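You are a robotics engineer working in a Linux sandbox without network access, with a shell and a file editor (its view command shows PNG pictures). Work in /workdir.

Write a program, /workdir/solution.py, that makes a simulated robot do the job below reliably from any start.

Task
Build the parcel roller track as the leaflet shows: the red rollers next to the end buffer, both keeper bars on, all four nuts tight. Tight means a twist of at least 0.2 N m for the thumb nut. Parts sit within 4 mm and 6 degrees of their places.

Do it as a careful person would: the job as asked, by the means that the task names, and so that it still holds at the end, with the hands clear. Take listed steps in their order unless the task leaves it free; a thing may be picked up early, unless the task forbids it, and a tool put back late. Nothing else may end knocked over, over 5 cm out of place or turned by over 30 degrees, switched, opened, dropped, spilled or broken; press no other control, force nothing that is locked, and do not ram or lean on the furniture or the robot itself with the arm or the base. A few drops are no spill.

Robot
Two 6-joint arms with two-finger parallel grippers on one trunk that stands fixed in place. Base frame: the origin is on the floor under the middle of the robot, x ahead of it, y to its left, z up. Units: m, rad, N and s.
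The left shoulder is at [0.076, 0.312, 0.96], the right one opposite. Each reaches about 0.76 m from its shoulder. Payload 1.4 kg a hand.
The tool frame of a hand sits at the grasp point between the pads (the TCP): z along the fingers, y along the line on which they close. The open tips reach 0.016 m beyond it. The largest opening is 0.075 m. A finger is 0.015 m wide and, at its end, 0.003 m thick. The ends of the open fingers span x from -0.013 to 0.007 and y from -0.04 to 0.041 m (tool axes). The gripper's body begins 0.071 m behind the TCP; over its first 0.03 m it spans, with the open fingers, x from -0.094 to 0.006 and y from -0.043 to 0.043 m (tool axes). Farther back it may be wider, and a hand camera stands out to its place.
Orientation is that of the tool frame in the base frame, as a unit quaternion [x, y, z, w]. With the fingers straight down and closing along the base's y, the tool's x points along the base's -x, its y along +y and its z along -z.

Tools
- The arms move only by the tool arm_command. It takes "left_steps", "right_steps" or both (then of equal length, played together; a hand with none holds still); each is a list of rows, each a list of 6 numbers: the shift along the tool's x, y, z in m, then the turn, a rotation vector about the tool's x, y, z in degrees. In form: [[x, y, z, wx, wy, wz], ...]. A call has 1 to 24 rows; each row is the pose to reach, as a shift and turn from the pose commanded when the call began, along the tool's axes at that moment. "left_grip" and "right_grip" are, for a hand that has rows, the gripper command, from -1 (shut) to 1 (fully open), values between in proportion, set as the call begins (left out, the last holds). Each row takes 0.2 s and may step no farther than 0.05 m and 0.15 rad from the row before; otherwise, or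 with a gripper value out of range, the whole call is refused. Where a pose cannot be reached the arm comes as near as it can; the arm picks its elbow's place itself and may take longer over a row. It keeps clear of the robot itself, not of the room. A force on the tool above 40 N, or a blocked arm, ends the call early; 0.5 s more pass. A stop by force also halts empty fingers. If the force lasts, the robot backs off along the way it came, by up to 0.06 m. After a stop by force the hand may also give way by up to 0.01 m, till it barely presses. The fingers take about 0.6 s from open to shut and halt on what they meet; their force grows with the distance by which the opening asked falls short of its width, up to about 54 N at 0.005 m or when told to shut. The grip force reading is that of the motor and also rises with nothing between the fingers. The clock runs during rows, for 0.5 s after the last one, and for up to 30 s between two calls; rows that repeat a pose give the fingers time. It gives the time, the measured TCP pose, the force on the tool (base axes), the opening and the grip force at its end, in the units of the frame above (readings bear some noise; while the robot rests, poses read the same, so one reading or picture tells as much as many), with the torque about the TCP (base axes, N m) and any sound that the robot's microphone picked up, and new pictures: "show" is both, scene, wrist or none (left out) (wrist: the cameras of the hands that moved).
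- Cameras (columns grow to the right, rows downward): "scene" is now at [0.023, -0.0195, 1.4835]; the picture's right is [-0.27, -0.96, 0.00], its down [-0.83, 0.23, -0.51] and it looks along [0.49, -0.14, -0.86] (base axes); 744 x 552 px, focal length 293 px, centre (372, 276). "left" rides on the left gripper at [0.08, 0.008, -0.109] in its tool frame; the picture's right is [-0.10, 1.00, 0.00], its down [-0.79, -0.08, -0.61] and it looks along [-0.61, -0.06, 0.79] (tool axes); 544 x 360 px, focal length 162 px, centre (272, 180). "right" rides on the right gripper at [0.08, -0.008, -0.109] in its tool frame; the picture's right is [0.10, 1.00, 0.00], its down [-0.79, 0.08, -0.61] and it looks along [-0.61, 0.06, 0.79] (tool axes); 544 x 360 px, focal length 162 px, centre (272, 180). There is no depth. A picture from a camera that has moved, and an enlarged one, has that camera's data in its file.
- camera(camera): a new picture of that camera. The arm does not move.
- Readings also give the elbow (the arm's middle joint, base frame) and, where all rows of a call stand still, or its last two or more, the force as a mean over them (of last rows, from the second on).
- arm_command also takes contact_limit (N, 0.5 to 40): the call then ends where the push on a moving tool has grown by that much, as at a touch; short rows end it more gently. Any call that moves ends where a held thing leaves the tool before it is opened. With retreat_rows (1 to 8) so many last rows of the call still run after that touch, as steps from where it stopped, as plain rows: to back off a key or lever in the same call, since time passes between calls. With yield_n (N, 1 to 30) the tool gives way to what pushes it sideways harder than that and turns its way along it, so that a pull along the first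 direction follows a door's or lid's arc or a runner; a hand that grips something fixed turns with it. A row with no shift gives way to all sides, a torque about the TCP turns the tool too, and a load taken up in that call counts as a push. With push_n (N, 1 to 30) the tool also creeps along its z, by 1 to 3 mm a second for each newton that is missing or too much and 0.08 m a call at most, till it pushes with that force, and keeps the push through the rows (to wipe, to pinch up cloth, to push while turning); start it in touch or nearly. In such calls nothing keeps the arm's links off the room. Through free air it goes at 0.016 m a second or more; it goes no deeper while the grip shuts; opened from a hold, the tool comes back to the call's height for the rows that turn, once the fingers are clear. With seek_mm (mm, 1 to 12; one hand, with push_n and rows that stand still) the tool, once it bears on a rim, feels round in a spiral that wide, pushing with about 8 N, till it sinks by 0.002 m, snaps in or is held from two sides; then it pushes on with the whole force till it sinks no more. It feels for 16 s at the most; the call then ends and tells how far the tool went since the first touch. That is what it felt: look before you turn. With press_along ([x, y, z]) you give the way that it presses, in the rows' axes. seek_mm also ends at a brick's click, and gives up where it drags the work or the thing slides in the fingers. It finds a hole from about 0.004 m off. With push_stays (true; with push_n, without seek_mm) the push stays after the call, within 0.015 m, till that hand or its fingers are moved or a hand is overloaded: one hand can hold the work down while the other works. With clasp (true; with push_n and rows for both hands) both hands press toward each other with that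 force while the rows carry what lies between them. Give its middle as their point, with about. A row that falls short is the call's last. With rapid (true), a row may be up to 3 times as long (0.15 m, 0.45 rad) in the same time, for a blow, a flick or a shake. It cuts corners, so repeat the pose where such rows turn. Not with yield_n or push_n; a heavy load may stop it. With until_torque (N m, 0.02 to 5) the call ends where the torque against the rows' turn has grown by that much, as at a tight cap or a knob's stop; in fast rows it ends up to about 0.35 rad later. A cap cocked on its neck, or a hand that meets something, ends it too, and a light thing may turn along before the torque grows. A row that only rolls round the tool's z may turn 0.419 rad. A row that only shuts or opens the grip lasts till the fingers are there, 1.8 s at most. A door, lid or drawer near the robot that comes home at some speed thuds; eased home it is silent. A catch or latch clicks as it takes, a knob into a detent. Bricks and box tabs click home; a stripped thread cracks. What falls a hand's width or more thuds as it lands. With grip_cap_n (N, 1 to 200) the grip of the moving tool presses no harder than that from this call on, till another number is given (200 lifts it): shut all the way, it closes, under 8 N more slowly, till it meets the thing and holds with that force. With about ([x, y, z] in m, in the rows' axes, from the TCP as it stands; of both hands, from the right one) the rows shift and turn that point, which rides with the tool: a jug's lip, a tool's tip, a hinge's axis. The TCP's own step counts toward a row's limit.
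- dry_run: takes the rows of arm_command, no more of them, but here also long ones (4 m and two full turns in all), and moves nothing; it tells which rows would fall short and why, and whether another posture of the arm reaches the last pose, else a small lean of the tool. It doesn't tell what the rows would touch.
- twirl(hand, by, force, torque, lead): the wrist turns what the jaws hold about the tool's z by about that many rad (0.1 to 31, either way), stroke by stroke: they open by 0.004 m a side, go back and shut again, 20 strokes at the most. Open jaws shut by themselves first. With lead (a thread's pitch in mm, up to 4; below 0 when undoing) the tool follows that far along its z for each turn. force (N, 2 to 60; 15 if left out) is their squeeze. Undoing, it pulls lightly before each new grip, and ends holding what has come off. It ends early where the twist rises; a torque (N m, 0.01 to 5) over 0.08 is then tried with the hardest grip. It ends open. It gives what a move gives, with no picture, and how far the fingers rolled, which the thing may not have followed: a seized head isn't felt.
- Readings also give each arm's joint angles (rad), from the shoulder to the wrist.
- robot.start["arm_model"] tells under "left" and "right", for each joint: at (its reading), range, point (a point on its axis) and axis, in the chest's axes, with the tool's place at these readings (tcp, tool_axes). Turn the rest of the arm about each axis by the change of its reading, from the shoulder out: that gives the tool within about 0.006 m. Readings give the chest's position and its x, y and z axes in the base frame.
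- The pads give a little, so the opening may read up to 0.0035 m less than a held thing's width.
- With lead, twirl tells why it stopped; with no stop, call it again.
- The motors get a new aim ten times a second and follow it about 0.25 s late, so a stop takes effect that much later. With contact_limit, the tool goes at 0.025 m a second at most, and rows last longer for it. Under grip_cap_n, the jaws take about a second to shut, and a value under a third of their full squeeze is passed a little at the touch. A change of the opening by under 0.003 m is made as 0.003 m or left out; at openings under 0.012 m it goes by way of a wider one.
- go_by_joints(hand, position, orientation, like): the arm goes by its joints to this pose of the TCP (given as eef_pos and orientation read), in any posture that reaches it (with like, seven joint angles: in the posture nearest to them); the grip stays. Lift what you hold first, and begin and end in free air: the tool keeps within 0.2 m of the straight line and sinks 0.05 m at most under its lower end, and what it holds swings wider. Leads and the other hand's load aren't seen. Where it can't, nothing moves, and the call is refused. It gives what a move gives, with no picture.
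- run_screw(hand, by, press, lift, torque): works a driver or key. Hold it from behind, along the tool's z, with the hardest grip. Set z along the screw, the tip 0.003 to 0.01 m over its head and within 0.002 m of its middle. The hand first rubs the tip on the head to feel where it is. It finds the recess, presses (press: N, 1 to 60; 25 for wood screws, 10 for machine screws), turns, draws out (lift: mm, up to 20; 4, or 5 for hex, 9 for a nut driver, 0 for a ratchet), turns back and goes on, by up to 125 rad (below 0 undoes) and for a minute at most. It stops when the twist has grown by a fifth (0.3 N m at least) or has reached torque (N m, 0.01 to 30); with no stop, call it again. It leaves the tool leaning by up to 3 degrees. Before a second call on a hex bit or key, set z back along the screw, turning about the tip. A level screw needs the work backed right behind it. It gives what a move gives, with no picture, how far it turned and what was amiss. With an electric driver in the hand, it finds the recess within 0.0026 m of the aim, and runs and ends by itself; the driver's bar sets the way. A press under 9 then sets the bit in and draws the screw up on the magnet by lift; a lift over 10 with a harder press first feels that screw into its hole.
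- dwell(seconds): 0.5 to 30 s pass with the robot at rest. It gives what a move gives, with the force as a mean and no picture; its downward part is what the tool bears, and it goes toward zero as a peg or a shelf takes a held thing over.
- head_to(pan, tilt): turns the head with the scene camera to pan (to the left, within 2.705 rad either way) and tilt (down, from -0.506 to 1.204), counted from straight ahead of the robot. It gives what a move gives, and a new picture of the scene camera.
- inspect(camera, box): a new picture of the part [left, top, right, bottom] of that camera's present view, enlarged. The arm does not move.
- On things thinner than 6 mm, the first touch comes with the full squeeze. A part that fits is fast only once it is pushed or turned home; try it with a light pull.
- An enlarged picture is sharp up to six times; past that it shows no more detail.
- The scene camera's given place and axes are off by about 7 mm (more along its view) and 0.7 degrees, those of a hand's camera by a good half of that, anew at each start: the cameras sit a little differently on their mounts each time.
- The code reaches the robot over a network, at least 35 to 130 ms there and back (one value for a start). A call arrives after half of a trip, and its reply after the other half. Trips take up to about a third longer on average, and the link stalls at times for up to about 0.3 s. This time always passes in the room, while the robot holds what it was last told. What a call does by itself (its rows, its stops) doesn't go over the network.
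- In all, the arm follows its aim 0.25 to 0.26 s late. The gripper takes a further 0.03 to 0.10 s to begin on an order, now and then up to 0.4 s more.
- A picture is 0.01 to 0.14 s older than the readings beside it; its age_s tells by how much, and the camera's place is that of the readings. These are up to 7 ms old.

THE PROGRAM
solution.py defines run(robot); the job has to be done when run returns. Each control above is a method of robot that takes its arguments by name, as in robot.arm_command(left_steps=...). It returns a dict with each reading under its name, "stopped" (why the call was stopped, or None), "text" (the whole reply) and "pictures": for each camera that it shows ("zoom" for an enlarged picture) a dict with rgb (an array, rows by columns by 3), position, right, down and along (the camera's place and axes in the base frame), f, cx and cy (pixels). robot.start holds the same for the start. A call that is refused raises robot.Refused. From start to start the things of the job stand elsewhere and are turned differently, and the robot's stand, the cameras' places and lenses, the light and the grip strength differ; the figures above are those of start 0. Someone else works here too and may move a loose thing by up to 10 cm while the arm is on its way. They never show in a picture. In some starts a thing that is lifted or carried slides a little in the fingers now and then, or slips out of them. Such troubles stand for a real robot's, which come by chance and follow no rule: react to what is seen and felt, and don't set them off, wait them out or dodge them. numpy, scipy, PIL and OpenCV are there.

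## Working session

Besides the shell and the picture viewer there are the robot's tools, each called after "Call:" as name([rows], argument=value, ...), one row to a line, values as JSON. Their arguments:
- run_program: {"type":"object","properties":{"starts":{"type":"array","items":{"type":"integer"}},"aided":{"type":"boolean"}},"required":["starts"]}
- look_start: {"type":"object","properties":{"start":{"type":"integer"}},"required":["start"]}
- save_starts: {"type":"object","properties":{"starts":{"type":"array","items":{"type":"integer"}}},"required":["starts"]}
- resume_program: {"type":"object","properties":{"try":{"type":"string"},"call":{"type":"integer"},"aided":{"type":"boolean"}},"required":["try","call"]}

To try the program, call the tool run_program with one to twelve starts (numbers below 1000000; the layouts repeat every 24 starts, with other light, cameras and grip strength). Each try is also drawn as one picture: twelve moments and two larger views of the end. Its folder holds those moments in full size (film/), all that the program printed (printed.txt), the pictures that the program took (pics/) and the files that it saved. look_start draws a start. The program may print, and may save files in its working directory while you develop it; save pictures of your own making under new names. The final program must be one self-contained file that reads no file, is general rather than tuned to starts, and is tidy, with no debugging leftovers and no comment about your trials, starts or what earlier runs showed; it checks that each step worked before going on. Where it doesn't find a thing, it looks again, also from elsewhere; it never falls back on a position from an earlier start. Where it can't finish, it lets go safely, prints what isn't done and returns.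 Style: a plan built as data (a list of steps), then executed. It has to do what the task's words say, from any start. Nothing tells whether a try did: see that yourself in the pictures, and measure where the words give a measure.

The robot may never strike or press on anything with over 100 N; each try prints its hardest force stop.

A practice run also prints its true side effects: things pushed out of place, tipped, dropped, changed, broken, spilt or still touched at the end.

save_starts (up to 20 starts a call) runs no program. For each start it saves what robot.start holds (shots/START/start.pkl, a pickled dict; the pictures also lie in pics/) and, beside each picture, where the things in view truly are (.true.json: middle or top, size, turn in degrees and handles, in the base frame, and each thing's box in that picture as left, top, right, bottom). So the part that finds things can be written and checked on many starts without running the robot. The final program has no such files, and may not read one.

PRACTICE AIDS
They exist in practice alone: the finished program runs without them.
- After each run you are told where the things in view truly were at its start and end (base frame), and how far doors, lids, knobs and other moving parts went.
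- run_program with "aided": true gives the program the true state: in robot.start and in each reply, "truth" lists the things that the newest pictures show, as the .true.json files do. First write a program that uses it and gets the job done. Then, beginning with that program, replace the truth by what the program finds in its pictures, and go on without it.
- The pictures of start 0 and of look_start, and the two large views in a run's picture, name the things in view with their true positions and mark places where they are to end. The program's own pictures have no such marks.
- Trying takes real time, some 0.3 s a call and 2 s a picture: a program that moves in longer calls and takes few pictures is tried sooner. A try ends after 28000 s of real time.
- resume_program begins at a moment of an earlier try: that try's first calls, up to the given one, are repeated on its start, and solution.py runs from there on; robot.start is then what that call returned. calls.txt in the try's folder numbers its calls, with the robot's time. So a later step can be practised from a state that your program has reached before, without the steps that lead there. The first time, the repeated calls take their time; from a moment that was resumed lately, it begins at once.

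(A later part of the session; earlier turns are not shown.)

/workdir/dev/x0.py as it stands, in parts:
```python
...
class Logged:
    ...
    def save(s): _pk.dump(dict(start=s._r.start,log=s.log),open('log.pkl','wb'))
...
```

Call:
run_program(starts=[252,253,254,255,256,257,258,259,260,261,262,263])

```text
start 252: the program ran to its end; ended at 1342 s after 726 calls; force stops 0; side effects: none; picture: runs/057_start252/film.png
truly, at the start (base frame, m): steel roller middle [0.579, 0.302, 0.765], turned -95.0 degrees; steel roller middle [0.575, 0.257, 0.765], turned -95.0 degrees; steel roller middle [0.567, 0.168, 0.765], turned -95.0 degrees; steel roller middle [0.568, -0.404, 0.765], turned -116.0 degrees; steel roller middle [0.529, -0.485, 0.765], turned -116.0 degrees; steel roller middle [0.509, -0.525, 0.765], turned -116.0 degrees; brake roller middle [0.571, 0.212, 0.765], turned -95.0 degrees; brake roller middle [0.548, -0.444, 0.765], turned -116.0 degrees; keeper bar middle [0.351, -0.102, 0.748], turned -92.0 degrees; keeper bar middle [0.411, -0.089, 0.748], turned -91.0 degrees; end buffer middle [0.685, -0.219, 0.765], turned 26.0 degrees; thumb nut middle [0.424, 0.146, 0.749], turned -101.0 degrees; thumb nut middle [0.364, 0.131, 0.749], turned -42.0 degrees; thumb nut middle [0.374, -0.354, 0.749], turned 161.0 degrees; thumb nut middle [0.351, -0.412, 0.749], turned -8.0 degrees; pen tray middle [0.02, 0.686, 0.854], turned -44.0 degrees
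truly, at the end (base frame, m): steel roller middle [0.49, -0.031, 0.78], turned -90.0 degrees; steel roller middle [0.49, 0.014, 0.78], turned -90.0 degrees; steel roller middle [0.49, 0.059, 0.78], turned -90.0 degrees; steel roller middle [0.489, -0.166, 0.78], turned -90.0 degrees; steel roller middle [0.49, -0.076, 0.78], turned -90.0 degrees; steel roller middle [0.49, -0.12, 0.78], turned -90.0 degrees; brake roller middle [0.489, -0.211, 0.78], turned -91.0 degrees; brake roller middle [0.489, -0.256, 0.78], turned -90.0 degrees; keeper bar middle [0.564, -0.099, 0.793], turned -90.0 degrees; keeper bar middle [0.413, -0.099, 0.793], turned -90.0 degrees; end buffer middle [0.487, -0.313, 0.795], turned -90.0 degrees; thumb nut middle [0.564, 0.088, 0.81], turned -141.0 degrees; thumb nut middle [0.414, 0.089, 0.81], turned -108.0 degrees; thumb nut middle [0.413, -0.285, 0.81], turned 139.0 degrees; thumb nut middle [0.563, -0.286, 0.81], turned -30.0 degrees; roller rest middle [0.534, -0.463, 0.754], turned -115.0 degrees
thumb nut 3 on and tight: the nut is not where it was (1 of 50 edge points)
thumb nut 3 on and tight: the nut is not where it was (67 of 219 edge points)
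The track is built.

start 253: the program ran to its end; ended at 1271 s after 682 calls; force stops 0; side effects: none; picture: runs/057_start253/film.png
truly, at the start (base frame, m): steel roller middle [0.702, 0.299, 0.765], turned -122.0 degrees; steel roller middle [0.678, 0.261, 0.765], turned -122.0 degrees; steel roller middle [0.63, 0.185, 0.765], turned -122.0 degrees; steel roller middle [0.528, -0.365, 0.765], turned -93.0 degrees; steel roller middle [0.524, -0.455, 0.765], turned -93.0 degrees; steel roller middle [0.522, -0.5, 0.765], turned -93.0 degrees; brake roller middle [0.654, 0.223, 0.765], turned -122.0 degrees; brake roller middle [0.526, -0.41, 0.765], turned -93.0 degrees; keeper bar middle [0.338, -0.071, 0.748], turned -90.0 degrees; keeper bar middle [0.391, -0.1, 0.748], turned -88.0 degrees; end buffer middle [0.705, -0.3, 0.765], turned 1.0 degrees; thumb nut middle [0.437, 0.186, 0.749], turned 24.0 degrees; thumb nut middle [0.446, 0.242, 0.749], turned -140.0 degrees; thumb nut middle [0.344, -0.413, 0.749], turned -28.0 degrees; thumb nut middle [0.362, -0.335, 0.749], turned -129.0 degrees; roller rest middle [0.525, -0.431, 0.754], turned -93.0 degrees
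truly, at the end (base frame, m): steel roller middle [0.47, 0.057, 0.78], turned -90.0 degrees; steel roller middle [0.47, 0.013, 0.78], turned -90.0 degrees; steel roller middle [0.469, -0.032, 0.78], turned -90.0 degrees; steel roller middle [0.469, -0.167, 0.78], turned -90.0 degrees; steel roller middle [0.469, -0.077, 0.78], turned -90.0 degrees; steel roller middle [0.469, -0.122, 0.78], turned -90.0 degrees; brake roller middle [0.469, -0.257, 0.78], turned -90.0 degrees; brake roller middle [0.469, -0.212, 0.78], turned -90.0 degrees; keeper bar middle [0.543, -0.1, 0.793], turned -90.0 degrees; keeper bar middle [0.393, -0.099, 0.793], turned -90.0 degrees; end buffer middle [0.467, -0.315, 0.795], turned 90.0 degrees; thumb nut middle [0.544, 0.087, 0.81], turned -25.0 degrees; thumb nut middle [0.394, 0.088, 0.81], turned 170.0 degrees; thumb nut middle [0.393, -0.286, 0.81], turned -48.0 degrees; thumb nut middle [0.543, -0.287, 0.81], turned -163.0 degrees; pen tray middle [0.02, 0.686, 0.854], turned -44.0 degrees
The track is built.

start 254: the program ran to its end; ended at 1376 s after 728 calls; force stops 0; side effects: none; picture: runs/057_start254/film.png
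truly, at the start (base frame, m): steel roller middle [0.589, 0.287, 0.765], turned -111.0 degrees; steel roller middle [0.573, 0.245, 0.765], turned -111.0 degrees; steel roller middle [0.54, 0.162, 0.765], turned -111.0 degrees; steel roller middle [0.589, -0.471, 0.765], turned -72.0 degrees; steel roller middle [0.617, -0.556, 0.765], turned -72.0 degrees; steel roller middle [0.631, -0.599, 0.765], turned -72.0 degrees; brake roller middle [0.557, 0.203, 0.765], turned -111.0 degrees; brake roller middle [0.603, -0.514, 0.765], turned -72.0 degrees; keeper bar middle [0.367, -0.131, 0.748], turned -96.0 degrees; keeper bar middle [0.425, -0.133, 0.748], turned -89.0 degrees; end buffer middle [0.675, -0.36, 0.765], turned 26.0 degrees; thumb nut middle [0.386, 0.1, 0.749], turned -23.0 degrees; thumb nut middle [0.408, 0.158, 0.749], turned -27.0 degrees; thumb nut middle [0.393, -0.381, 0.749], turned -83.0 degrees; thumb nut middle [0.452, -0.438, 0.749], turned -40.0 degrees; pen tray middle [0.02, 0.636, 0.854], turned -44.0 degrees
truly, at the end (base frame, m): steel roller middle [0.467, 0.008, 0.78], turned -90.0 degrees; steel roller middle [0.467, -0.037, 0.78], turned -90.0 degrees; steel roller middle [0.467, -0.081, 0.78], turned -90.0 degrees; steel roller middle [0.467, -0.216, 0.78], turned -90.0 degrees; steel roller middle [0.467, -0.126, 0.78], turned -90.0 degrees; steel roller middle [0.466, -0.171, 0.78], turned -90.0 degrees; brake roller middle [0.466, -0.261, 0.78], turned -90.0 degrees; brake roller middle [0.466, -0.306, 0.78], turned -90.0 degrees; keeper bar middle [0.541, -0.15, 0.793], turned -90.0 degrees; keeper bar middle [0.39, -0.149, 0.793], turned -90.0 degrees; end buffer middle [0.464, -0.363, 0.795], turned 90.0 degrees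; thumb nut middle [0.542, 0.038, 0.81], turned -76.0 degrees; thumb nut middle [0.392, 0.039, 0.81], turned -85.0 degrees; thumb nut middle [0.39, -0.335, 0.81], turned -113.0 degrees; thumb nut middle [0.54, -0.336, 0.81], turned -62.0 degrees; pen tray middle [0.02, 0.636, 0.854], turned -44.0 degrees
thumb nut 3 on and tight: the nut is not where it was (0 of 55 edge points)
The track is built.

start 255: the program ran to its end; ended at 1245 s after 691 calls; force stops 0; side effects: none; picture: runs/057_start255/film.png
truly, at the start (base frame, m): steel roller middle [0.638, 0.292, 0.765], turned -95.0 degrees; steel roller middle [0.634, 0.247, 0.765], turned -95.0 degrees; steel roller middle [0.627, 0.157, 0.765], turned -95.0 degrees; steel roller middle [0.548, -0.365, 0.765], turned -87.0 degrees; steel roller middle [0.553, -0.455, 0.765], turned -87.0 degrees; steel roller middle [0.555, -0.5, 0.765], turned -87.0 degrees; brake roller middle [0.631, 0.202, 0.765], turned -95.0 degrees; brake roller middle [0.55, -0.41, 0.765], turned -87.0 degrees; keeper bar middle [0.34, -0.106, 0.748], turned -89.0 degrees; keeper bar middle [0.397, -0.1, 0.748], turned -91.0 degrees; end buffer middle [0.669, -0.231, 0.765], turned -26.0 degrees; thumb nut middle [0.497, 0.22, 0.749], turned -38.0 degrees; thumb nut middle [0.353, 0.164, 0.749], turned -141.0 degrees; thumb nut middle [0.367, -0.346, 0.749], turned -13.0 degrees; thumb nut middle [0.375, -0.451, 0.749], turned 13.0 degrees; roller rest middle [0.551, -0.432, 0.754], turned -87.0 degrees
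truly, at the end (base frame, m): steel roller middle [0.473, -0.032, 0.78], turned -90.0 degrees; steel roller middle [0.473, 0.013, 0.78], turned -90.0 degrees; steel roller middle [0.473, 0.058, 0.78], turned -90.0 degrees; steel roller middle [0.473, -0.076, 0.78], turned -90.0 degrees; steel roller middle [0.473, -0.166, 0.78], turned -90.0 degrees; steel roller middle [0.473, -0.122, 0.78], turned -90.0 degrees; brake roller middle [0.473, -0.211, 0.78], turned -90.0 degrees; brake roller middle [0.473, -0.256, 0.78], turned -90.0 degrees; keeper bar middle [0.547, -0.099, 0.793], turned -90.0 degrees; keeper bar middle [0.396, -0.099, 0.793], turned -90.0 degrees; end buffer middle [0.471, -0.314, 0.795], turned -89.0 degrees; thumb nut middle [0.547, 0.088, 0.81], turned -90.0 degrees; thumb nut middle [0.397, 0.088, 0.81], turned 171.0 degrees; thumb nut middle [0.397, -0.286, 0.81], turned -36.0 degrees; thumb nut middle [0.547, -0.286, 0.81], turned -10.0 degrees; roller rest middle [0.549, -0.431, 0.754], turned -87.0 degrees
thumb nut 3 on and tight: the nut is not where it was (4 of 46 edge points)
The track is built.

start 256: the program ran to its end; ended at 1361 s after 727 calls; force stops 0; side effects: none; picture: runs/057_start256/film.png
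truly, at the start (base frame, m): steel roller middle [0.567, 0.238, 0.765], turned -98.0 degrees; steel roller middle [0.561, 0.193, 0.765], turned -98.0 degrees; steel roller middle [0.549, 0.104, 0.765], turned -98.0 degrees; steel roller middle [0.679, -0.511, 0.765], turned -108.0 degrees; steel roller middle [0.651, -0.596, 0.765], turned -108.0 degrees; steel roller middle [0.637, -0.639, 0.765], turned -108.0 degrees; brake roller middle [0.555, 0.149, 0.765], turned -98.0 degrees; brake roller middle [0.665, -0.554, 0.765], turned -108.0 degrees; keeper bar middle [0.403, -0.21, 0.748], turned -89.0 degrees; keeper bar middle [0.473, -0.196, 0.748], turned -90.0 degrees; end buffer middle [0.735, -0.367, 0.765], turned 25.0 degrees; thumb nut middle [0.459, 0.037, 0.749], turned -18.0 degrees; thumb nut middle [0.386, 0.054, 0.749], turned -116.0 degrees; thumb nut middle [0.501, -0.511, 0.749], turned -149.0 degrees; thumb nut middle [0.487, -0.581, 0.749], turned 24.0 degrees; pen tray middle [0.07, 0.586, 0.854], turned -44.0 degrees
truly, at the end (base frame, m): steel roller middle [0.462, -0.026, 0.78], turned -89.0 degrees; steel roller middle [0.461, 0.019, 0.78], turned -90.0 degrees; steel roller middle [0.463, -0.07, 0.78], turned -89.0 degrees; steel roller middle [0.464, -0.161, 0.78], turned -89.0 degrees; steel roller middle [0.464, -0.206, 0.78], turned -90.0 degrees; steel roller middle [0.463, -0.115, 0.78], turned -89.0 degrees; brake roller middle [0.465, -0.296, 0.78], turned -89.0 degrees; brake roller middle [0.464, -0.251, 0.78], turned -89.0 degrees; keeper bar middle [0.538, -0.137, 0.793], turned -90.0 degrees; keeper bar middle [0.387, -0.138, 0.793], turned -89.0 degrees; end buffer middle [0.464, -0.353, 0.795], turned 91.0 degrees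; thumb nut middle [0.536, 0.05, 0.81], turned -63.0 degrees; thumb nut middle [0.386, 0.049, 0.81], turned -173.0 degrees; thumb nut middle [0.389, -0.325, 0.81], turned 172.0 degrees; thumb nut middle [0.539, -0.324, 0.81], turned -5.0 degrees; pen tray middle [0.07, 0.586, 0.854], turned -44.0 degrees
The track is built.

start 257: the program ran to its end; ended at 1319 s after 715 calls; force stops 0; side effects: none; picture: runs/057_start257/film.png
truly, at the start (base frame, m): steel roller middle [0.63, 0.209, 0.765], turned -56.0 degrees; steel roller middle [0.655, 0.171, 0.765], turned -56.0 degrees; steel roller middle [0.705, 0.096, 0.765], turned -56.0 degrees; steel roller middle [0.517, -0.486, 0.765], turned -108.0 degrees; steel roller middle [0.49, -0.571, 0.765], turned -108.0 degrees; steel roller middle [0.476, -0.614, 0.765], turned -108.0 degrees; brake roller middle [0.68, 0.134, 0.765], turned -56.0 degrees; brake roller middle [0.504, -0.529, 0.765], turned -108.0 degrees; keeper bar middle [0.362, -0.181, 0.748], turned -88.0 degrees; keeper bar middle [0.42, -0.211, 0.748], turned -91.0 degrees; end buffer middle [0.668, -0.446, 0.765], turned 175.0 degrees; thumb nut middle [0.37, 0.056, 0.749], turned -82.0 degrees; thumb nut middle [0.482, 0.083, 0.749], turned -172.0 degrees; thumb nut middle [0.352, -0.426, 0.749], turned 99.0 degrees; thumb nut middle [0.359, -0.517, 0.749], turned -2.0 degrees; pen tray middle [0.02, 0.586, 0.854], turned -44.0 degrees
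truly, at the end (base frame, m): steel roller middle [0.451, -0.132, 0.78], turned -90.0 degrees; steel roller middle [0.451, -0.087, 0.78], turned -90.0 degrees; steel roller middle [0.451, -0.042, 0.78], turned -90.0 degrees; steel roller middle [0.45, -0.267, 0.78], turned -90.0 degrees; steel roller middle [0.45, -0.177, 0.78], turned -90.0 degrees; steel roller middle [0.45, -0.222, 0.78], turned -90.0 degrees; brake roller middle [0.449, -0.357, 0.78], turned -90.0 degrees; brake roller middle [0.45, -0.311, 0.78], turned -90.0 degrees; keeper bar middle [0.525, -0.2, 0.793], turned -90.0 degrees; keeper bar middle [0.374, -0.199, 0.793], turned -90.0 degrees; end buffer middle [0.448, -0.414, 0.795], turned 90.0 degrees; thumb nut middle [0.375, -0.012, 0.81], turned -141.0 degrees; thumb nut middle [0.525, -0.013, 0.81], turned 135.0 degrees; thumb nut middle [0.374, -0.386, 0.81], turned 64.0 degrees; thumb nut middle [0.524, -0.387, 0.81], turned -37.0 degrees; pen tray middle [0.02, 0.586, 0.854], turned -44.0 degrees
thumb nut 2 on and tight: the nut is not where it was (2 of 62 edge points)
The track is built.

start 258: the program ran to its end; ended at 1334 s after 676 calls; force stops 0; side effects: none; picture: runs/057_start258/film.png
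truly, at the start (base frame, m): steel roller middle [0.54, 0.347, 0.765], turned -57.0 degrees; steel roller middle [0.564, 0.309, 0.765], turned -57.0 degrees; steel roller middle [0.613, 0.233, 0.765], turned -57.0 degrees; steel roller middle [0.549, -0.342, 0.765], turned -75.0 degrees; steel roller middle [0.573, -0.429, 0.765], turned -75.0 degrees; steel roller middle [0.584, -0.472, 0.765], turned -75.0 degrees; brake roller middle [0.588, 0.271, 0.765], turned -57.0 degrees; brake roller middle [0.561, -0.385, 0.765], turned -75.0 degrees; keeper bar middle [0.363, -0.085, 0.748], turned -87.0 degrees; keeper bar middle [0.415, -0.061, 0.748], turned -90.0 degrees; end buffer middle [0.701, -0.094, 0.765], turned -9.0 degrees; thumb nut middle [0.406, 0.22, 0.749], turned 15.0 degrees; thumb nut middle [0.331, 0.252, 0.749], turned 114.0 degrees; thumb nut middle [0.429, -0.328, 0.749], turned -94.0 degrees; thumb nut middle [0.414, -0.41, 0.749], turned 87.0 degrees; roller rest middle [0.566, -0.406, 0.754], turned -75.0 degrees
truly, at the end (base frame, m): steel roller middle [0.49, 0.062, 0.78], turned -90.0 degrees; steel roller middle [0.49, 0.017, 0.78], turned -90.0 degrees; steel roller middle [0.49, 0.107, 0.78], turned -90.0 degrees; steel roller middle [0.489, -0.117, 0.78], turned -90.0 degrees; steel roller middle [0.489, -0.072, 0.78], turned -90.0 degrees; steel roller middle [0.49, -0.027, 0.78], turned -90.0 degrees; brake roller middle [0.489, -0.162, 0.78], turned -90.0 degrees; brake roller middle [0.489, -0.207, 0.78], turned -90.0 degrees; keeper bar middle [0.564, -0.05, 0.793], turned -90.0 degrees; keeper bar middle [0.413, -0.05, 0.793], turned -90.0 degrees; end buffer middle [0.488, -0.264, 0.795], turned -90.0 degrees; thumb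 nut middle [0.564, 0.137, 0.81], turned -26.0 degrees; thumb nut middle [0.414, 0.138, 0.81], turned 64.0 degrees; thumb nut middle [0.412, -0.236, 0.81], turned -102.0 degrees; thumb nut middle [0.562, -0.237, 0.81], turned 67.0 degrees; roller rest middle [0.563, -0.406, 0.754], turned -74.0 degrees
The track is built.

start 259: the program ran to its end; ended at 1231 s after 671 calls; force stops 0; side effects: none; picture: runs/057_start259/film.png
truly, at the start (base frame, m): steel roller middle [0.539, 0.299, 0.765], turned -74.0 degrees; steel roller middle [0.551, 0.256, 0.765], turned -74.0 degrees; steel roller middle [0.575, 0.169, 0.765], turned -74.0 degrees; steel roller middle [0.617, -0.407, 0.765], turned -84.0 degrees; steel roller middle [0.627, -0.496, 0.765], turned -84.0 degrees; steel roller middle [0.631, -0.541, 0.765], turned -84.0 degrees; brake roller middle [0.563, 0.213, 0.765], turned -74.0 degrees; brake roller middle [0.622, -0.452, 0.765], turned -84.0 degrees; keeper bar middle [0.341, -0.11, 0.748], turned -89.0 degrees; keeper bar middle [0.427, -0.115, 0.748], turned -90.0 degrees; end buffer middle [0.697, -0.262, 0.765], turned -18.0 degrees; thumb nut middle [0.381, 0.141, 0.749], turned 48.0 degrees; thumb nut middle [0.391, 0.206, 0.749], turned 39.0 degrees; thumb nut middle [0.356, -0.355, 0.749], turned 36.0 degrees; thumb nut middle [0.4, -0.411, 0.749], turned 9.0 degrees; roller rest middle [0.624, -0.473, 0.754], turned -84.0 degrees
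truly, at the end (base frame, m): steel roller middle [0.478, 0.059, 0.78], turned -91.0 degrees; steel roller middle [0.477, -0.031, 0.78], turned -91.0 degrees; steel roller middle [0.477, 0.013, 0.78], turned -91.0 degrees; steel roller middle [0.476, -0.166, 0.78], turned -91.0 degrees; steel roller middle [0.477, -0.076, 0.78], turned -91.0 degrees; steel roller middle [0.476, -0.121, 0.78], turned -91.0 degrees; brake roller middle [0.476, -0.211, 0.78], turned -90.0 degrees; brake roller middle [0.475, -0.256, 0.78], turned -90.0 degrees; keeper bar middle [0.551, -0.099, 0.793], turned -91.0 degrees; keeper bar middle [0.4, -0.098, 0.793], turned -91.0 degrees; end buffer middle [0.473, -0.313, 0.795], turned 90.0 degrees; thumb nut middle [0.552, 0.088, 0.81], turned 33.0 degrees; thumb nut middle [0.402, 0.089, 0.81], turned -25.0 degrees; thumb nut middle [0.399, -0.285, 0.81], turned 31.0 degrees; thumb nut middle [0.549, -0.286, 0.81], turned -8.0 degrees; roller rest middle [0.616, -0.472, 0.754], turned -84.0 degrees
thumb nut 1 on and tight: the nut is not where it was (9 of 64 edge points)
The track is built.

start 260: the program ran to its end; ended at 1252 s after 662 calls; force stops 0; side effects: none; picture: runs/057_start260/film.png
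truly, at the start (base frame, m): steel roller middle [0.512, 0.291, 0.765], turned -78.0 degrees; steel roller middle [0.521, 0.247, 0.765], turned -78.0 degrees; steel roller middle [0.541, 0.159, 0.765], turned -78.0 degrees; steel roller middle [0.593, -0.374, 0.765], turned -92.0 degrees; steel roller middle [0.589, -0.464, 0.765], turned -92.0 degrees; steel roller middle [0.587, -0.509, 0.765], turned -92.0 degrees; brake roller middle [0.531, 0.203, 0.765], turned -78.0 degrees; brake roller middle [0.591, -0.419, 0.765], turned -92.0 degrees; keeper bar middle [0.354, -0.089, 0.748], turned -95.0 degrees; keeper bar middle [0.426, -0.145, 0.748], turned -90.0 degrees; end buffer middle [0.661, -0.209, 0.765], turned 165.0 degrees; thumb nut middle [0.37, 0.14, 0.749], turned 7.0 degrees; thumb nut middle [0.371, 0.241, 0.749], turned -42.0 degrees; thumb nut middle [0.469, -0.39, 0.749], turned 56.0 degrees; thumb nut middle [0.464, -0.482, 0.749], turned 26.0 degrees; roller rest middle [0.526, 0.225, 0.754], turned -78.0 degrees
truly, at the end (base frame, m): steel roller middle [0.486, 0.059, 0.78], turned -90.0 degrees; steel roller middle [0.486, 0.015, 0.78], turned -90.0 degrees; steel roller middle [0.487, -0.031, 0.78], turned -90.0 degrees; steel roller middle [0.488, -0.165, 0.78], turned -90.0 degrees; steel roller middle [0.487, -0.076, 0.78], turned -90.0 degrees; steel roller middle [0.487, -0.12, 0.78], turned -90.0 degrees; brake roller middle [0.488, -0.255, 0.78], turned -90.0 degrees; brake roller middle [0.488, -0.21, 0.78], turned -90.0 degrees; keeper bar middle [0.561, -0.098, 0.793], turned -90.0 degrees; keeper bar middle [0.411, -0.099, 0.793], turned -89.0 degrees; end buffer middle [0.487, -0.313, 0.795], turned 91.0 degrees;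 thumb nut middle [0.56, 0.09, 0.81], turned -32.0 degrees; thumb nut middle [0.41, 0.089, 0.81], turned -91.0 degrees; thumb nut middle [0.412, -0.285, 0.81], turned 36.0 degrees; thumb nut middle [0.562, -0.284, 0.81], turned 12.0 degrees; pen tray middle [0.02, 0.686, 0.854], turned -44.0 degrees
The track is built.

start 261: the program ran to its end; ended at 1280 s after 667 calls; force stops 0; side effects: none; picture: runs/057_start261/film.png
truly, at the start (base frame, m): steel roller middle [0.615, 0.311, 0.765], turned -82.0 degrees; steel roller middle [0.621, 0.266, 0.765], turned -82.0 degrees; steel roller middle [0.633, 0.177, 0.765], turned -82.0 degrees; steel roller middle [0.517, -0.379, 0.765], turned -80.0 degrees; steel roller middle [0.532, -0.468, 0.765], turned -80.0 degrees; steel roller middle [0.54, -0.512, 0.765], turned -80.0 degrees; brake roller middle [0.627, 0.222, 0.765], turned -82.0 degrees; brake roller middle [0.524, -0.423, 0.765], turned -80.0 degrees; keeper bar middle [0.364, -0.081, 0.748], turned -91.0 degrees; keeper bar middle [0.415, -0.006, 0.748], turned -91.0 degrees; end buffer middle [0.677, -0.405, 0.765], turned 17.0 degrees; thumb nut middle [0.35, 0.152, 0.749], turned 179.0 degrees; thumb nut middle [0.372, 0.26, 0.749], turned -158.0 degrees; thumb nut middle [0.365, -0.374, 0.749], turned -118.0 degrees; thumb nut middle [0.367, -0.44, 0.749], turned 9.0 degrees; roller rest middle [0.528, -0.445, 0.754], turned -80.0 degrees
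truly, at the end (base frame, m): steel roller middle [0.498, 0.059, 0.78], turned -90.0 degrees; steel roller middle [0.499, 0.014, 0.78], turned -90.0 degrees; steel roller middle [0.498, -0.031, 0.78], turned -90.0 degrees; steel roller middle [0.499, -0.12, 0.78], turned -89.0 degrees; steel roller middle [0.499, -0.166, 0.78], turned -90.0 degrees; steel roller middle [0.499, -0.075, 0.78], turned -90.0 degrees; brake roller middle [0.5, -0.21, 0.78], turned -90.0 degrees; brake roller middle [0.5, -0.255, 0.78], turned -90.0 degrees; keeper bar middle [0.573, -0.097, 0.793], turned -90.0 degrees; keeper bar middle [0.422, -0.099, 0.793], turned -90.0 degrees; end buffer middle [0.498, -0.313, 0.795], turned -90.0 degrees; thumb nut middle [0.572, 0.09, 0.81], turned 138.0 degrees; thumb nut middle [0.422, 0.089, 0.81], turned 151.0 degrees; thumb nut middle [0.424, -0.285, 0.81], turned -133.0 degrees; thumb nut middle [0.574, -0.284, 0.81], turned -32.0 degrees; roller rest middle [0.524, -0.444, 0.754], turned -79.0 degrees
The track is built.

start 262: the program ran to its end; ended at 1317 s after 713 calls; force stops 0; side effects: none; picture: runs/057_start262/film.png
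truly, at the start (base frame, m): steel roller middle [0.543, 0.235, 0.765], turned -96.0 degrees; steel roller middle [0.539, 0.19, 0.765], turned -96.0 degrees; steel roller middle [0.53, 0.1, 0.765], turned -96.0 degrees; steel roller middle [0.579, -0.507, 0.765], turned -84.0 degrees; steel roller middle [0.589, -0.597, 0.765], turned -84.0 degrees; steel roller middle [0.594, -0.641, 0.765], turned -84.0 degrees; brake roller middle [0.534, 0.145, 0.765], turned -96.0 degrees; brake roller middle [0.584, -0.552, 0.765], turned -84.0 degrees; keeper bar middle [0.357, -0.176, 0.748], turned -84.0 degrees; keeper bar middle [0.416, -0.198, 0.748], turned -88.0 degrees; end buffer middle [0.657, -0.393, 0.765], turned -4.0 degrees; thumb nut middle [0.359, 0.129, 0.749], turned 99.0 degrees; thumb nut middle [0.357, 0.077, 0.749], turned -130.0 degrees; thumb nut middle [0.45, -0.5, 0.749], turned 158.0 degrees; thumb nut middle [0.349, -0.513, 0.749], turned 2.0 degrees; roller rest middle [0.537, 0.167, 0.754], turned -96.0 degrees
truly, at the end (base frame, m): steel roller middle [0.451, -0.132, 0.78], turned -89.0 degrees; steel roller middle [0.45, -0.088, 0.78], turned -89.0 degrees; steel roller middle [0.449, -0.043, 0.78], turned -89.0 degrees; steel roller middle [0.454, -0.267, 0.78], turned -89.0 degrees; steel roller middle [0.452, -0.177, 0.78], turned -89.0 degrees; steel roller middle [0.453, -0.222, 0.78], turned -88.0 degrees; brake roller middle [0.455, -0.312, 0.78], turned -88.0 degrees; brake roller middle [0.456, -0.357, 0.78], turned -88.0 degrees; keeper bar middle [0.526, -0.199, 0.793], turned -89.0 degrees; keeper bar middle [0.376, -0.202, 0.793], turned -89.0 degrees; end buffer middle [0.456, -0.414, 0.795], turned 91.0 degrees;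 thumb nut middle [0.372, -0.015, 0.81], turned 42.0 degrees; thumb nut middle [0.522, -0.011, 0.81], turned 167.0 degrees; thumb nut middle [0.531, -0.385, 0.81], turned 129.0 degrees; thumb nut middle [0.381, -0.389, 0.81], turned -36.0 degrees; pen tray middle [0.02, 0.586, 0.854], turned -44.0 degrees
The track is built.

start 263: the program ran to its end; ended at 1281 s after 680 calls; force stops 0; side effects: none; picture: runs/057_start263/film.png
truly, at the start (base frame, m): steel roller middle [0.546, 0.31, 0.765], turned -103.0 degrees; steel roller middle [0.536, 0.266, 0.765], turned -103.0 degrees; steel roller middle [0.515, 0.178, 0.765], turned -103.0 degrees; steel roller middle [0.581, -0.397, 0.765], turned -76.0 degrees; steel roller middle [0.602, -0.485, 0.765], turned -76.0 degrees; steel roller middle [0.613, -0.528, 0.765], turned -76.0 degrees; brake roller middle [0.525, 0.222, 0.765], turned -103.0 degrees; brake roller middle [0.592, -0.441, 0.765], turned -76.0 degrees; keeper bar middle [0.357, -0.11, 0.748], turned -86.0 degrees; keeper bar middle [0.416, -0.13, 0.748], turned -90.0 degrees; end buffer middle [0.668, -0.19, 0.765], turned -20.0 degrees; thumb nut middle [0.366, 0.122, 0.749], turned 176.0 degrees; thumb nut middle [0.361, 0.171, 0.749], turned -30.0 degrees; thumb nut middle [0.379, -0.365, 0.749], turned -11.0 degrees; thumb nut middle [0.423, -0.474, 0.749], turned 6.0 degrees; roller rest middle [0.53, 0.243, 0.754], turned -103.0 degrees
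truly, at the end (base frame, m): steel roller middle [0.481, -0.033, 0.78], turned -90.0 degrees; steel roller middle [0.481, 0.012, 0.78], turned -90.0 degrees; steel roller middle [0.481, 0.057, 0.78], turned -90.0 degrees; steel roller middle [0.481, -0.168, 0.78], turned -90.0 degrees; steel roller middle [0.481, -0.078, 0.78], turned -90.0 degrees; steel roller middle [0.48, -0.122, 0.78], turned -90.0 degrees; brake roller middle [0.481, -0.213, 0.78], turned -90.0 degrees; brake roller middle [0.481, -0.257, 0.78], turned -90.0 degrees; keeper bar middle [0.555, -0.1, 0.793], turned -90.0 degrees; keeper bar middle [0.404, -0.101, 0.793], turned -90.0 degrees; end buffer middle [0.479, -0.315, 0.795], turned -90.0 degrees; thumb nut middle [0.555, 0.087, 0.81], turned 125.0 degrees; thumb nut middle [0.405, 0.087, 0.81], turned -86.0 degrees; thumb nut middle [0.404, -0.287, 0.81], turned -32.0 degrees; thumb nut middle [0.554, -0.287, 0.81], turned -14.0 degrees; roller rest middle [0.593, -0.462, 0.754], turned -76.0 degrees
The track is built.
```

```bash
cd /workdir && md5sum solution.py dev/builds/clean_056.py && wc -l solution.py && ls runs | tail -30 && d=$(ls -d runs/057*252*) && echo $d && ls $d && cat $d/printed.txt && ls $d/pics | wc -l
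```

```text
71d8353c2b26a1b737f4a336df77b79d  solution.py
71d8353c2b26a1b737f4a336df77b79d  dev/builds/clean_056.py
2262 solution.py
053_start214
054_start214
055_start214
055_start216
055_start232
055_start238
056_start240
056_start241
056_start242
056_start243
056_start244
056_start245
056_start246
056_start247
056_start248
056_start249
056_start250
056_start251
057_start252
057_start253
057_start254
057_start255
057_start256
057_start257
057_start258
057_start259
057_start260
057_start261
057_start262
057_start263
runs/057_start252
calls.txt
film
film.png
pics
printed.txt
solution.py
thumb nut 3 on and tight: the nut is not where it was (1 of 50 edge points)
thumb nut 3 on and tight: the nut is not where it was (67 of 219 edge points)
The track is built.
290
```

```bash
cd /workdir && grep -n "not where it was" -B40 -A25 solution.py | sed -n 1,220p
```

```text
1417-
1418-    def park(self, hands):
1419-        homes = {hand: pose((0.25, 0.47 * hand.outward, self.scene.table.p[2] + 0.25),
1420-                            tool_turn(0.5 * hand.outward, 0.2)) for hand in hands}
1421-        homes = {hand: T for hand, T in homes.items() if length(gap(hand.T, T) * (1, 1, 1, 0.1, 0.1, 0.1)) > 0.04}
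1422-        if homes:
1423-            self.move({hand: [self.lifted(hand.T), self.lifted(shifted(hand.T, -0.04 * EX), 0.15), T]
1424-                       for hand, T in homes.items()}, speed=0.22)
1425-
1426-    def stand_clear(self):
1427-        self.park(self.hands)
1428-
1429-    def step_to(self, goals, speed=0.05, **options):
1430-        """Moves the aims by what the hands lack to their goals."""
1431-        ways = {hand: [nudged(hand.aim, hand.lack(T))] for hand, T in goals.items()}
1432-        unstopped(self.body.move(ways, speed=speed, **options))
1433-
1434-    def settle(self, goals, within, tries=4):
1435-        """Corrects until the hands are at their goals, within the given shifts and turns in the base's axes."""
1436-        for _ in range(tries):
1437-            off = {hand: T for hand, T in goals.items() if np.any(np.abs(gap(hand.T, T)) > within)}
1438-            if not off:
1439-                return True
1440-            self.step_to(off)
1441-        return False
1442-
1443-    def grip(self, hands, opening):
1444-        self.body.play({hand: [hand.aim] for hand in hands}, opening=opening)
1445-
1446-    def see(self, hands, *parts, zoom_on=None):
1447-        """Looks with the hands' cameras, and makes sure that the parts are where they were thought to be."""
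1448-        self.scene.look(hands, zoom_on, parts)
1449-        for part in parts:
1450-            witnesses = [part] + [bar for bar in self.scene.all("bar") if bar.parent is part and bar.sought > 25]
1451-            if any(hand.opening < EMPTY for hand in part.grips):
1452-                raise Trouble(f"the {part.kind} has slipped out of the fingers")
1453-            faint = part.grips or COLOURS.get(part.kind) == BLACK
1454-            if part.shape and max(witness.share for witness in witnesses) < (0.35 if faint else 0.5):
1455-                if part.kind in ROLLERS and not part.grips:
1456-                    self.scene.remove(part)
1457:                raise Trouble(f"the {part.kind} is not where it was ({part.seen} of {part.sought} edge points)")
1458-
1459-    def take(self, part, grasps, opening, width, hover, askew=0.0):
1460-        """Takes a part; grasps gives each hand's pose in the part's axes. Askew, it may stay that much wider."""
1461-        hands = list(grasps)
1462-
1463-        def goals(back=0.0):
1464-            return {hand: shifted(part.T @ G, back * way_out(part.T @ G)) for hand, G in grasps.items()}
1465-
1466-        if not all(hand.calibrated for hand in hands):
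1467-            self.travel({hand: self.lifted(T) for hand, T in goals(hover).items()}, opening=opening)
1468-            self.see(hands, part)
1469-            self.move({hand: [T] for hand, T in goals(hover).items()})
1470-        else:
1471-            self.travel(goals(hover), opening=opening)
1472-        self.see(hands, part)
1473-        self.settle(goals(hover), doubt((2, 2, 6), 1.5), 2)
1474-        self.step_to(goals())
1475-        self.settle(goals(), doubt((2.5, 2.5, 2), 1.5), 3)
1476-        if any(length(hand.p - T[:3, 3]) > 6 * MM for hand, T in goals().items()):
1477-            raise Trouble(f"the fingers do not get down round the {part.kind}")
1478-        self.grip(hands, 0)
1479-        if any(not width - 5 * MM < hand.opening < width + askew + 3 * MM for hand in hands):
1480-            raise Trouble(f"the fingers did not shut on the {part.kind}")
1481-        part.origin, part.seat, part.fallen = (part.parent, part.local), None, False
1482-        part.put(part.T, hands[0])
```

```bash
cd /workdir && d=runs/057_start252 && ls $d/pics | tr '\n' ' ' && echo && wc -l $d/calls.txt && grep -n -E "inspect|head_to|twirl" $d/calls.txt | cut -c1-150 | tail -120
```

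```text
000_left.json 000_left.png 000_right.json 000_right.png 000_scene.json 000_scene.png 002_scene.json 002_scene.png 003_zoom.json 003_zoom.png 006_right.json 006_right.png 007_zoom.json 007_zoom.png 009_right.json 009_right.png 015_right.json 015_right.png 022_right.json 022_right.png 026_left.json 026_left.png 027_zoom.json 027_zoom.png 030_left.json 030_left.png 037_left.json 037_left.png 044_left.json 044_left.png 048_right.json 048_right.png 059_right.json 059_right.png 067_right.json 067_right.png 069_right.json 069_right.png 076_right.json 076_right.png 084_right.json 084_right.png 086_right.json 086_right.png 093_right.json 093_right.png 101_right.json 101_right.png 105_left.json 105_left.png 112_left.json 112_left.png 119_left.json 119_left.png 122_left.json 122_left.png 128_left.json 128_left.png 134_left.json 134_left.png 137_left.json 137_left.png 143_left.json 143_left.png 152_left.json 152_left.png 156_right.json 156_right.png 163_right.json 163_right.png 168_right.json 168_right.png 170_right.json 170_right.png 177_right.json 177_right.png 184_right.json 184_right.png 186_left.json 186_left.png 187_right.json 187_right.png 196_left.json 196_left.png 197_right.json 197_right.png 204_left.json 204_left.png 205_right.json 205_right.png 208_right.json 208_right.png 215_right.json 215_right.png 223_right.json 223_right.png 226_left.json 226_left.png 227_right.json 227_right.png 233_left.json 233_left.png 234_right.json 234_right.png 236_left.json 236_left.png 237_right.json 237_right.png 238_zoom.json 238_zoom.png 239_zoom.json 239_zoom.png 248_left.json 248_left.png 249_right.json 249_right.png 250_zoom.json 250_zoom.png 251_zoom.json 251_zoom.png 254_left.json 254_left.png 255_right.json 255_right.png 272_left.json 272_left.png 273_right.json 273_right.png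 275_left.json 275_left.png 276_right.json 276_right.png 284_left.json 284_left.png 285_right.json 285_right.png 287_left.json 287_left.png 288_right.json 288_right.png 289_zoom.json 289_zoom.png 290_zoom.json 290_zoom.png 300_left.json 300_left.png 301_right.json 301_right.png 302_zoom.json 302_zoom.png 303_zoom.json 303_zoom.png 306_left.json 306_left.png 312_left.json 312_left.png 314_left.json 314_left.png 315_zoom.json 315_zoom.png 319_left.json 319_left.png 320_zoom.json 320_zoom.png 326_left.json 326_left.png 333_left.json 333_left.png 335_left.json 335_left.png 352_left.json 352_left.png 372_left.json 372_left.png 391_left.json 391_left.png 396_left.json 396_left.png 397_zoom.json 397_zoom.png 408_right.json 408_right.png 415_right.json 415_right.png 417_right.json 417_right.png 418_zoom.json 418_zoom.png 424_right.json 424_right.png 429_right.json 429_right.png 432_right.json 432_right.png 446_right.json 446_right.png 465_right.json 465_right.png 484_right.json 484_right.png 492_right.json 492_right.png 493_zoom.json 493_zoom.png 507_left.json 507_left.png 511_zoom.json 511_zoom.png 514_left.json 514_left.png 515_zoom.json 515_zoom.png 517_left.json 517_left.png 525_left.json 525_left.png 527_left.json 527_left.png 528_zoom.json 528_zoom.png 535_left.json 535_left.png 540_left.json 540_left.png 542_left.json 542_left.png 561_left.json 561_left.png 580_left.json 580_left.png 599_left.json 599_left.png 618_left.json 618_left.png 629_left.json 629_left.png 630_zoom.json 630_zoom.png 634_zoom.json 634_zoom.png 636_left.json 636_left.png 643_left.json 643_left.png 645_left.json 645_left.png 646_zoom.json 646_zoom.png 656_right.json 656_right.png 663_right.json 663_right.png 665_right.json 665_right.png 666_zoom.json 666_zoom.png 672_right.json 672_right.png 678_right.json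 678_right.png 680_right.json 680_right.png 696_right.json 696_right.png 721_right.json 721_right.png 740_right.json 740_right.png 748_right.json 748_right.png 749_zoom.json 749_zoom.png 761_right.json 761_right.png 768_right.json 768_right.png 769_zoom.json 769_zoom.png 772_right.json 772_right.png 774_right.json 774_right.png 775_zoom.json 775_zoom.png 783_right.json 783_right.png 784_zoom.json 784_zoom.png 786_zoom.json 786_zoom.png 
726 runs/057_start252/calls.txt
2:2 2.9 s head_to
3:3 3.1 s inspect
6:6 8.9 s inspect
23:23 33.5 s inspect
207:207 270.3 s inspect
208:208 270.4 s inspect
218:218 291.5 s inspect
219:219 291.6 s inspect
255:255 325.5 s inspect
256:256 325.5 s inspect
266:266 347.4 s inspect
267:267 347.4 s inspect
278:278 365.1 s inspect
283:283 368.6 s inspect
353:353 553.9 s inspect
373:373 575.5 s inspect
443:443 763.2 s inspect
461:461 786.1 s inspect
464:464 794.5 s inspect
477:477 808.7 s inspect
574:574 1043.8 s inspect
578:578 1049.5 s inspect
590:590 1066.3 s inspect
609:609 1089.2 s inspect
689:689 1290.4 s inspect
709:709 1309.9 s inspect
715:715 1317.9 s inspect
724:724 1339.6 s inspect
726:726 1342.4 s inspect
```

```bash
cd /workdir && d=runs/057_start252 && python3 - <<'E'
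from PIL import Image, ImageDraw
d='runs/057_start252/pics/'
names=['507_left','515_zoom','618_left','629_left','630_zoom','634_zoom','645_left','646_zoom','786_zoom']
W,H=544,380
im=Image.new('RGB',(W*3,H*3),'white')
dr=ImageDraw.Draw(im)
for i,n in enumerate(names):
    p=Image.open(d+n+'.png').convert('RGB'); p.thumbnail((W,H-16))
    im.paste(p,((i%3)*W,(i//3)*H+16)); dr.text(((i%3)*W+4,(i//3)*H+2),n,fill='black')
im.save('/tmp/s252_nut3.png')
E
sed -n 555,600p $d/calls.txt
```

```text
555 996.3 s arm_command
556 1001.3 s arm_command
557 1002.6 s arm_command
558 1006.9 s arm_command
559 1007.8 s arm_command
560 1013.4 s arm_command
561 1015.4 s arm_command
562 1019.8 s arm_command
563 1019.9 s camera
564 1021.5 s arm_command
565 1026.5 s arm_command
566 1027.9 s arm_command
567 1032.2 s arm_command
568 1033.0 s arm_command
569 1034.4 s arm_command
570 1039.2 s arm_command
571 1040.1 s arm_command
572 1043.1 s arm_command
573 1043.2 s camera
574 1043.8 s inspect
575 1044.9 s arm_command
576 1046.1 s arm_command
577 1049.5 s arm_command
578 1049.5 s inspect
579 1056.5 s arm_command
580 1056.5 s camera
581 1058.2 s arm_command
582 1059.0 s arm_command
583 1059.8 s arm_command
584 1060.8 s arm_command
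585 1061.8 s arm_command
586 1062.6 s arm_command
587 1062.7 s camera
588 1065.6 s arm_command
589 1065.6 s camera
590 1066.3 s inspect
591 1067.4 s arm_command
592 1068.4 s arm_command
593 1069.1 s arm_command
594 1070.0 s arm_command
595 1071.0 s arm_command
596 1072.0 s arm_command
597 1073.2 s arm_command
598 1076.8 s arm_command
599 1079.4 s arm_command
600 1079.5 s camera
```

View /tmp/s252_nut3.png

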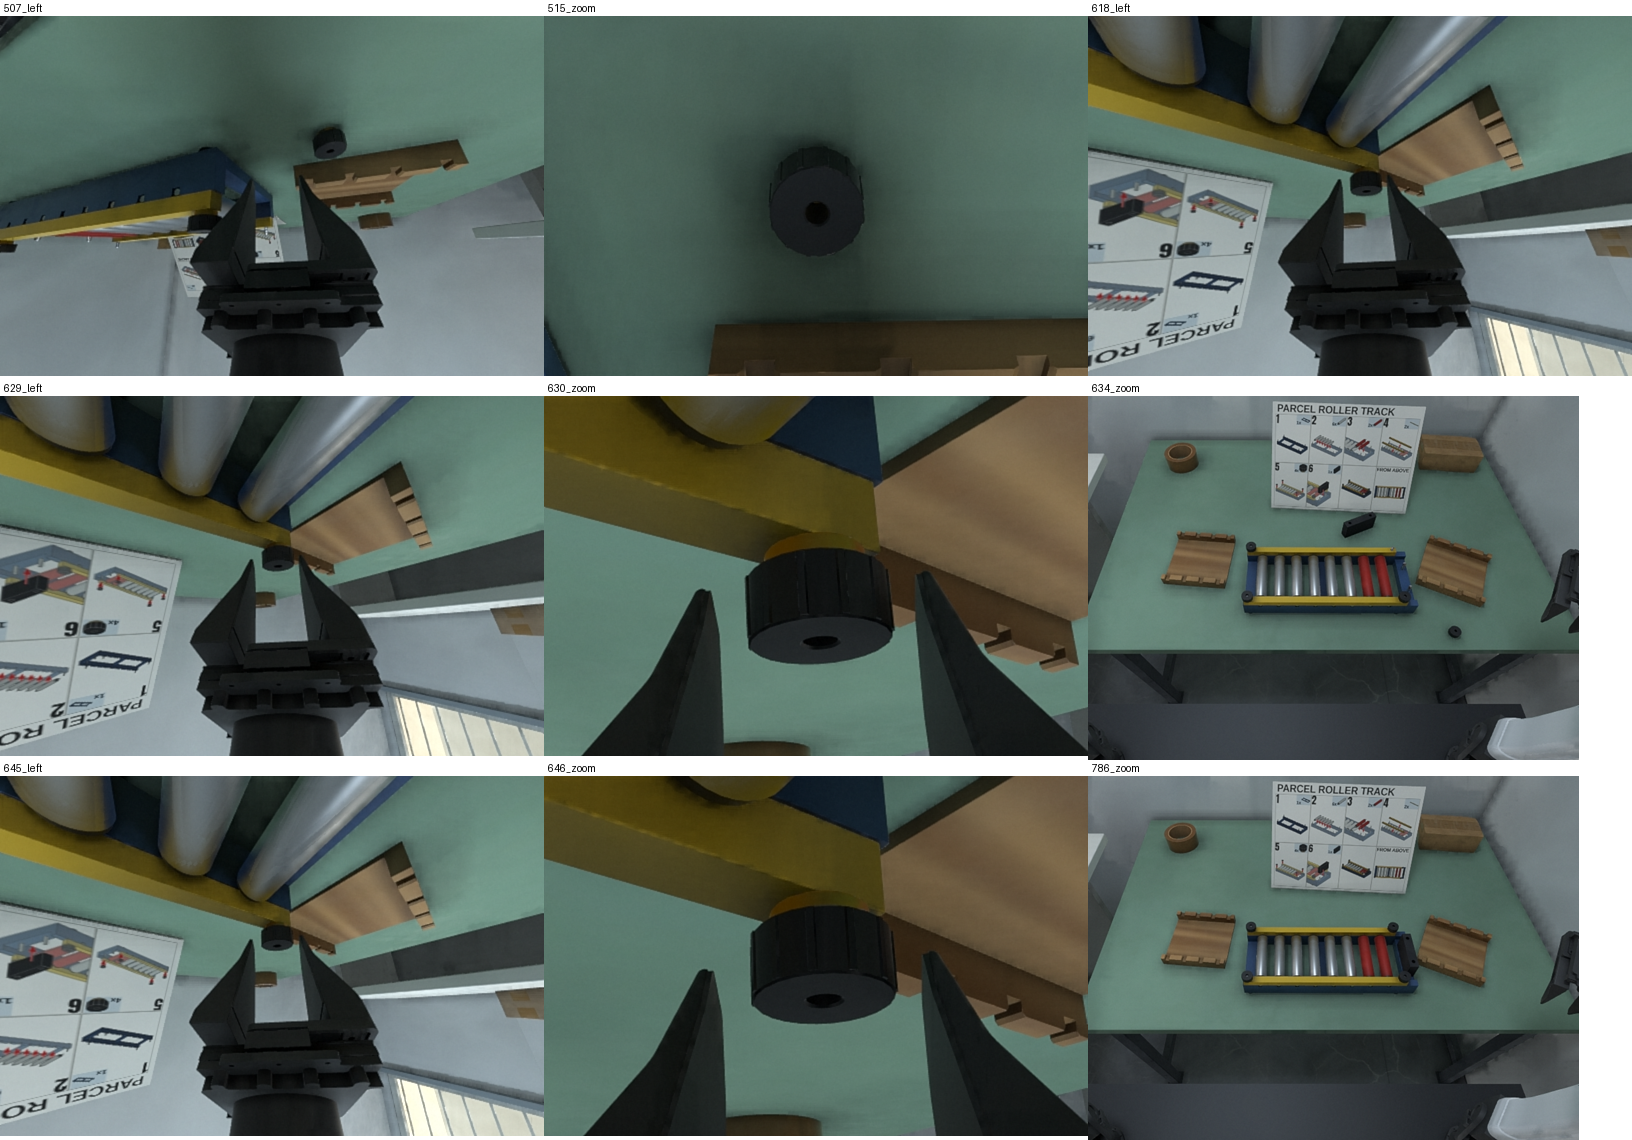

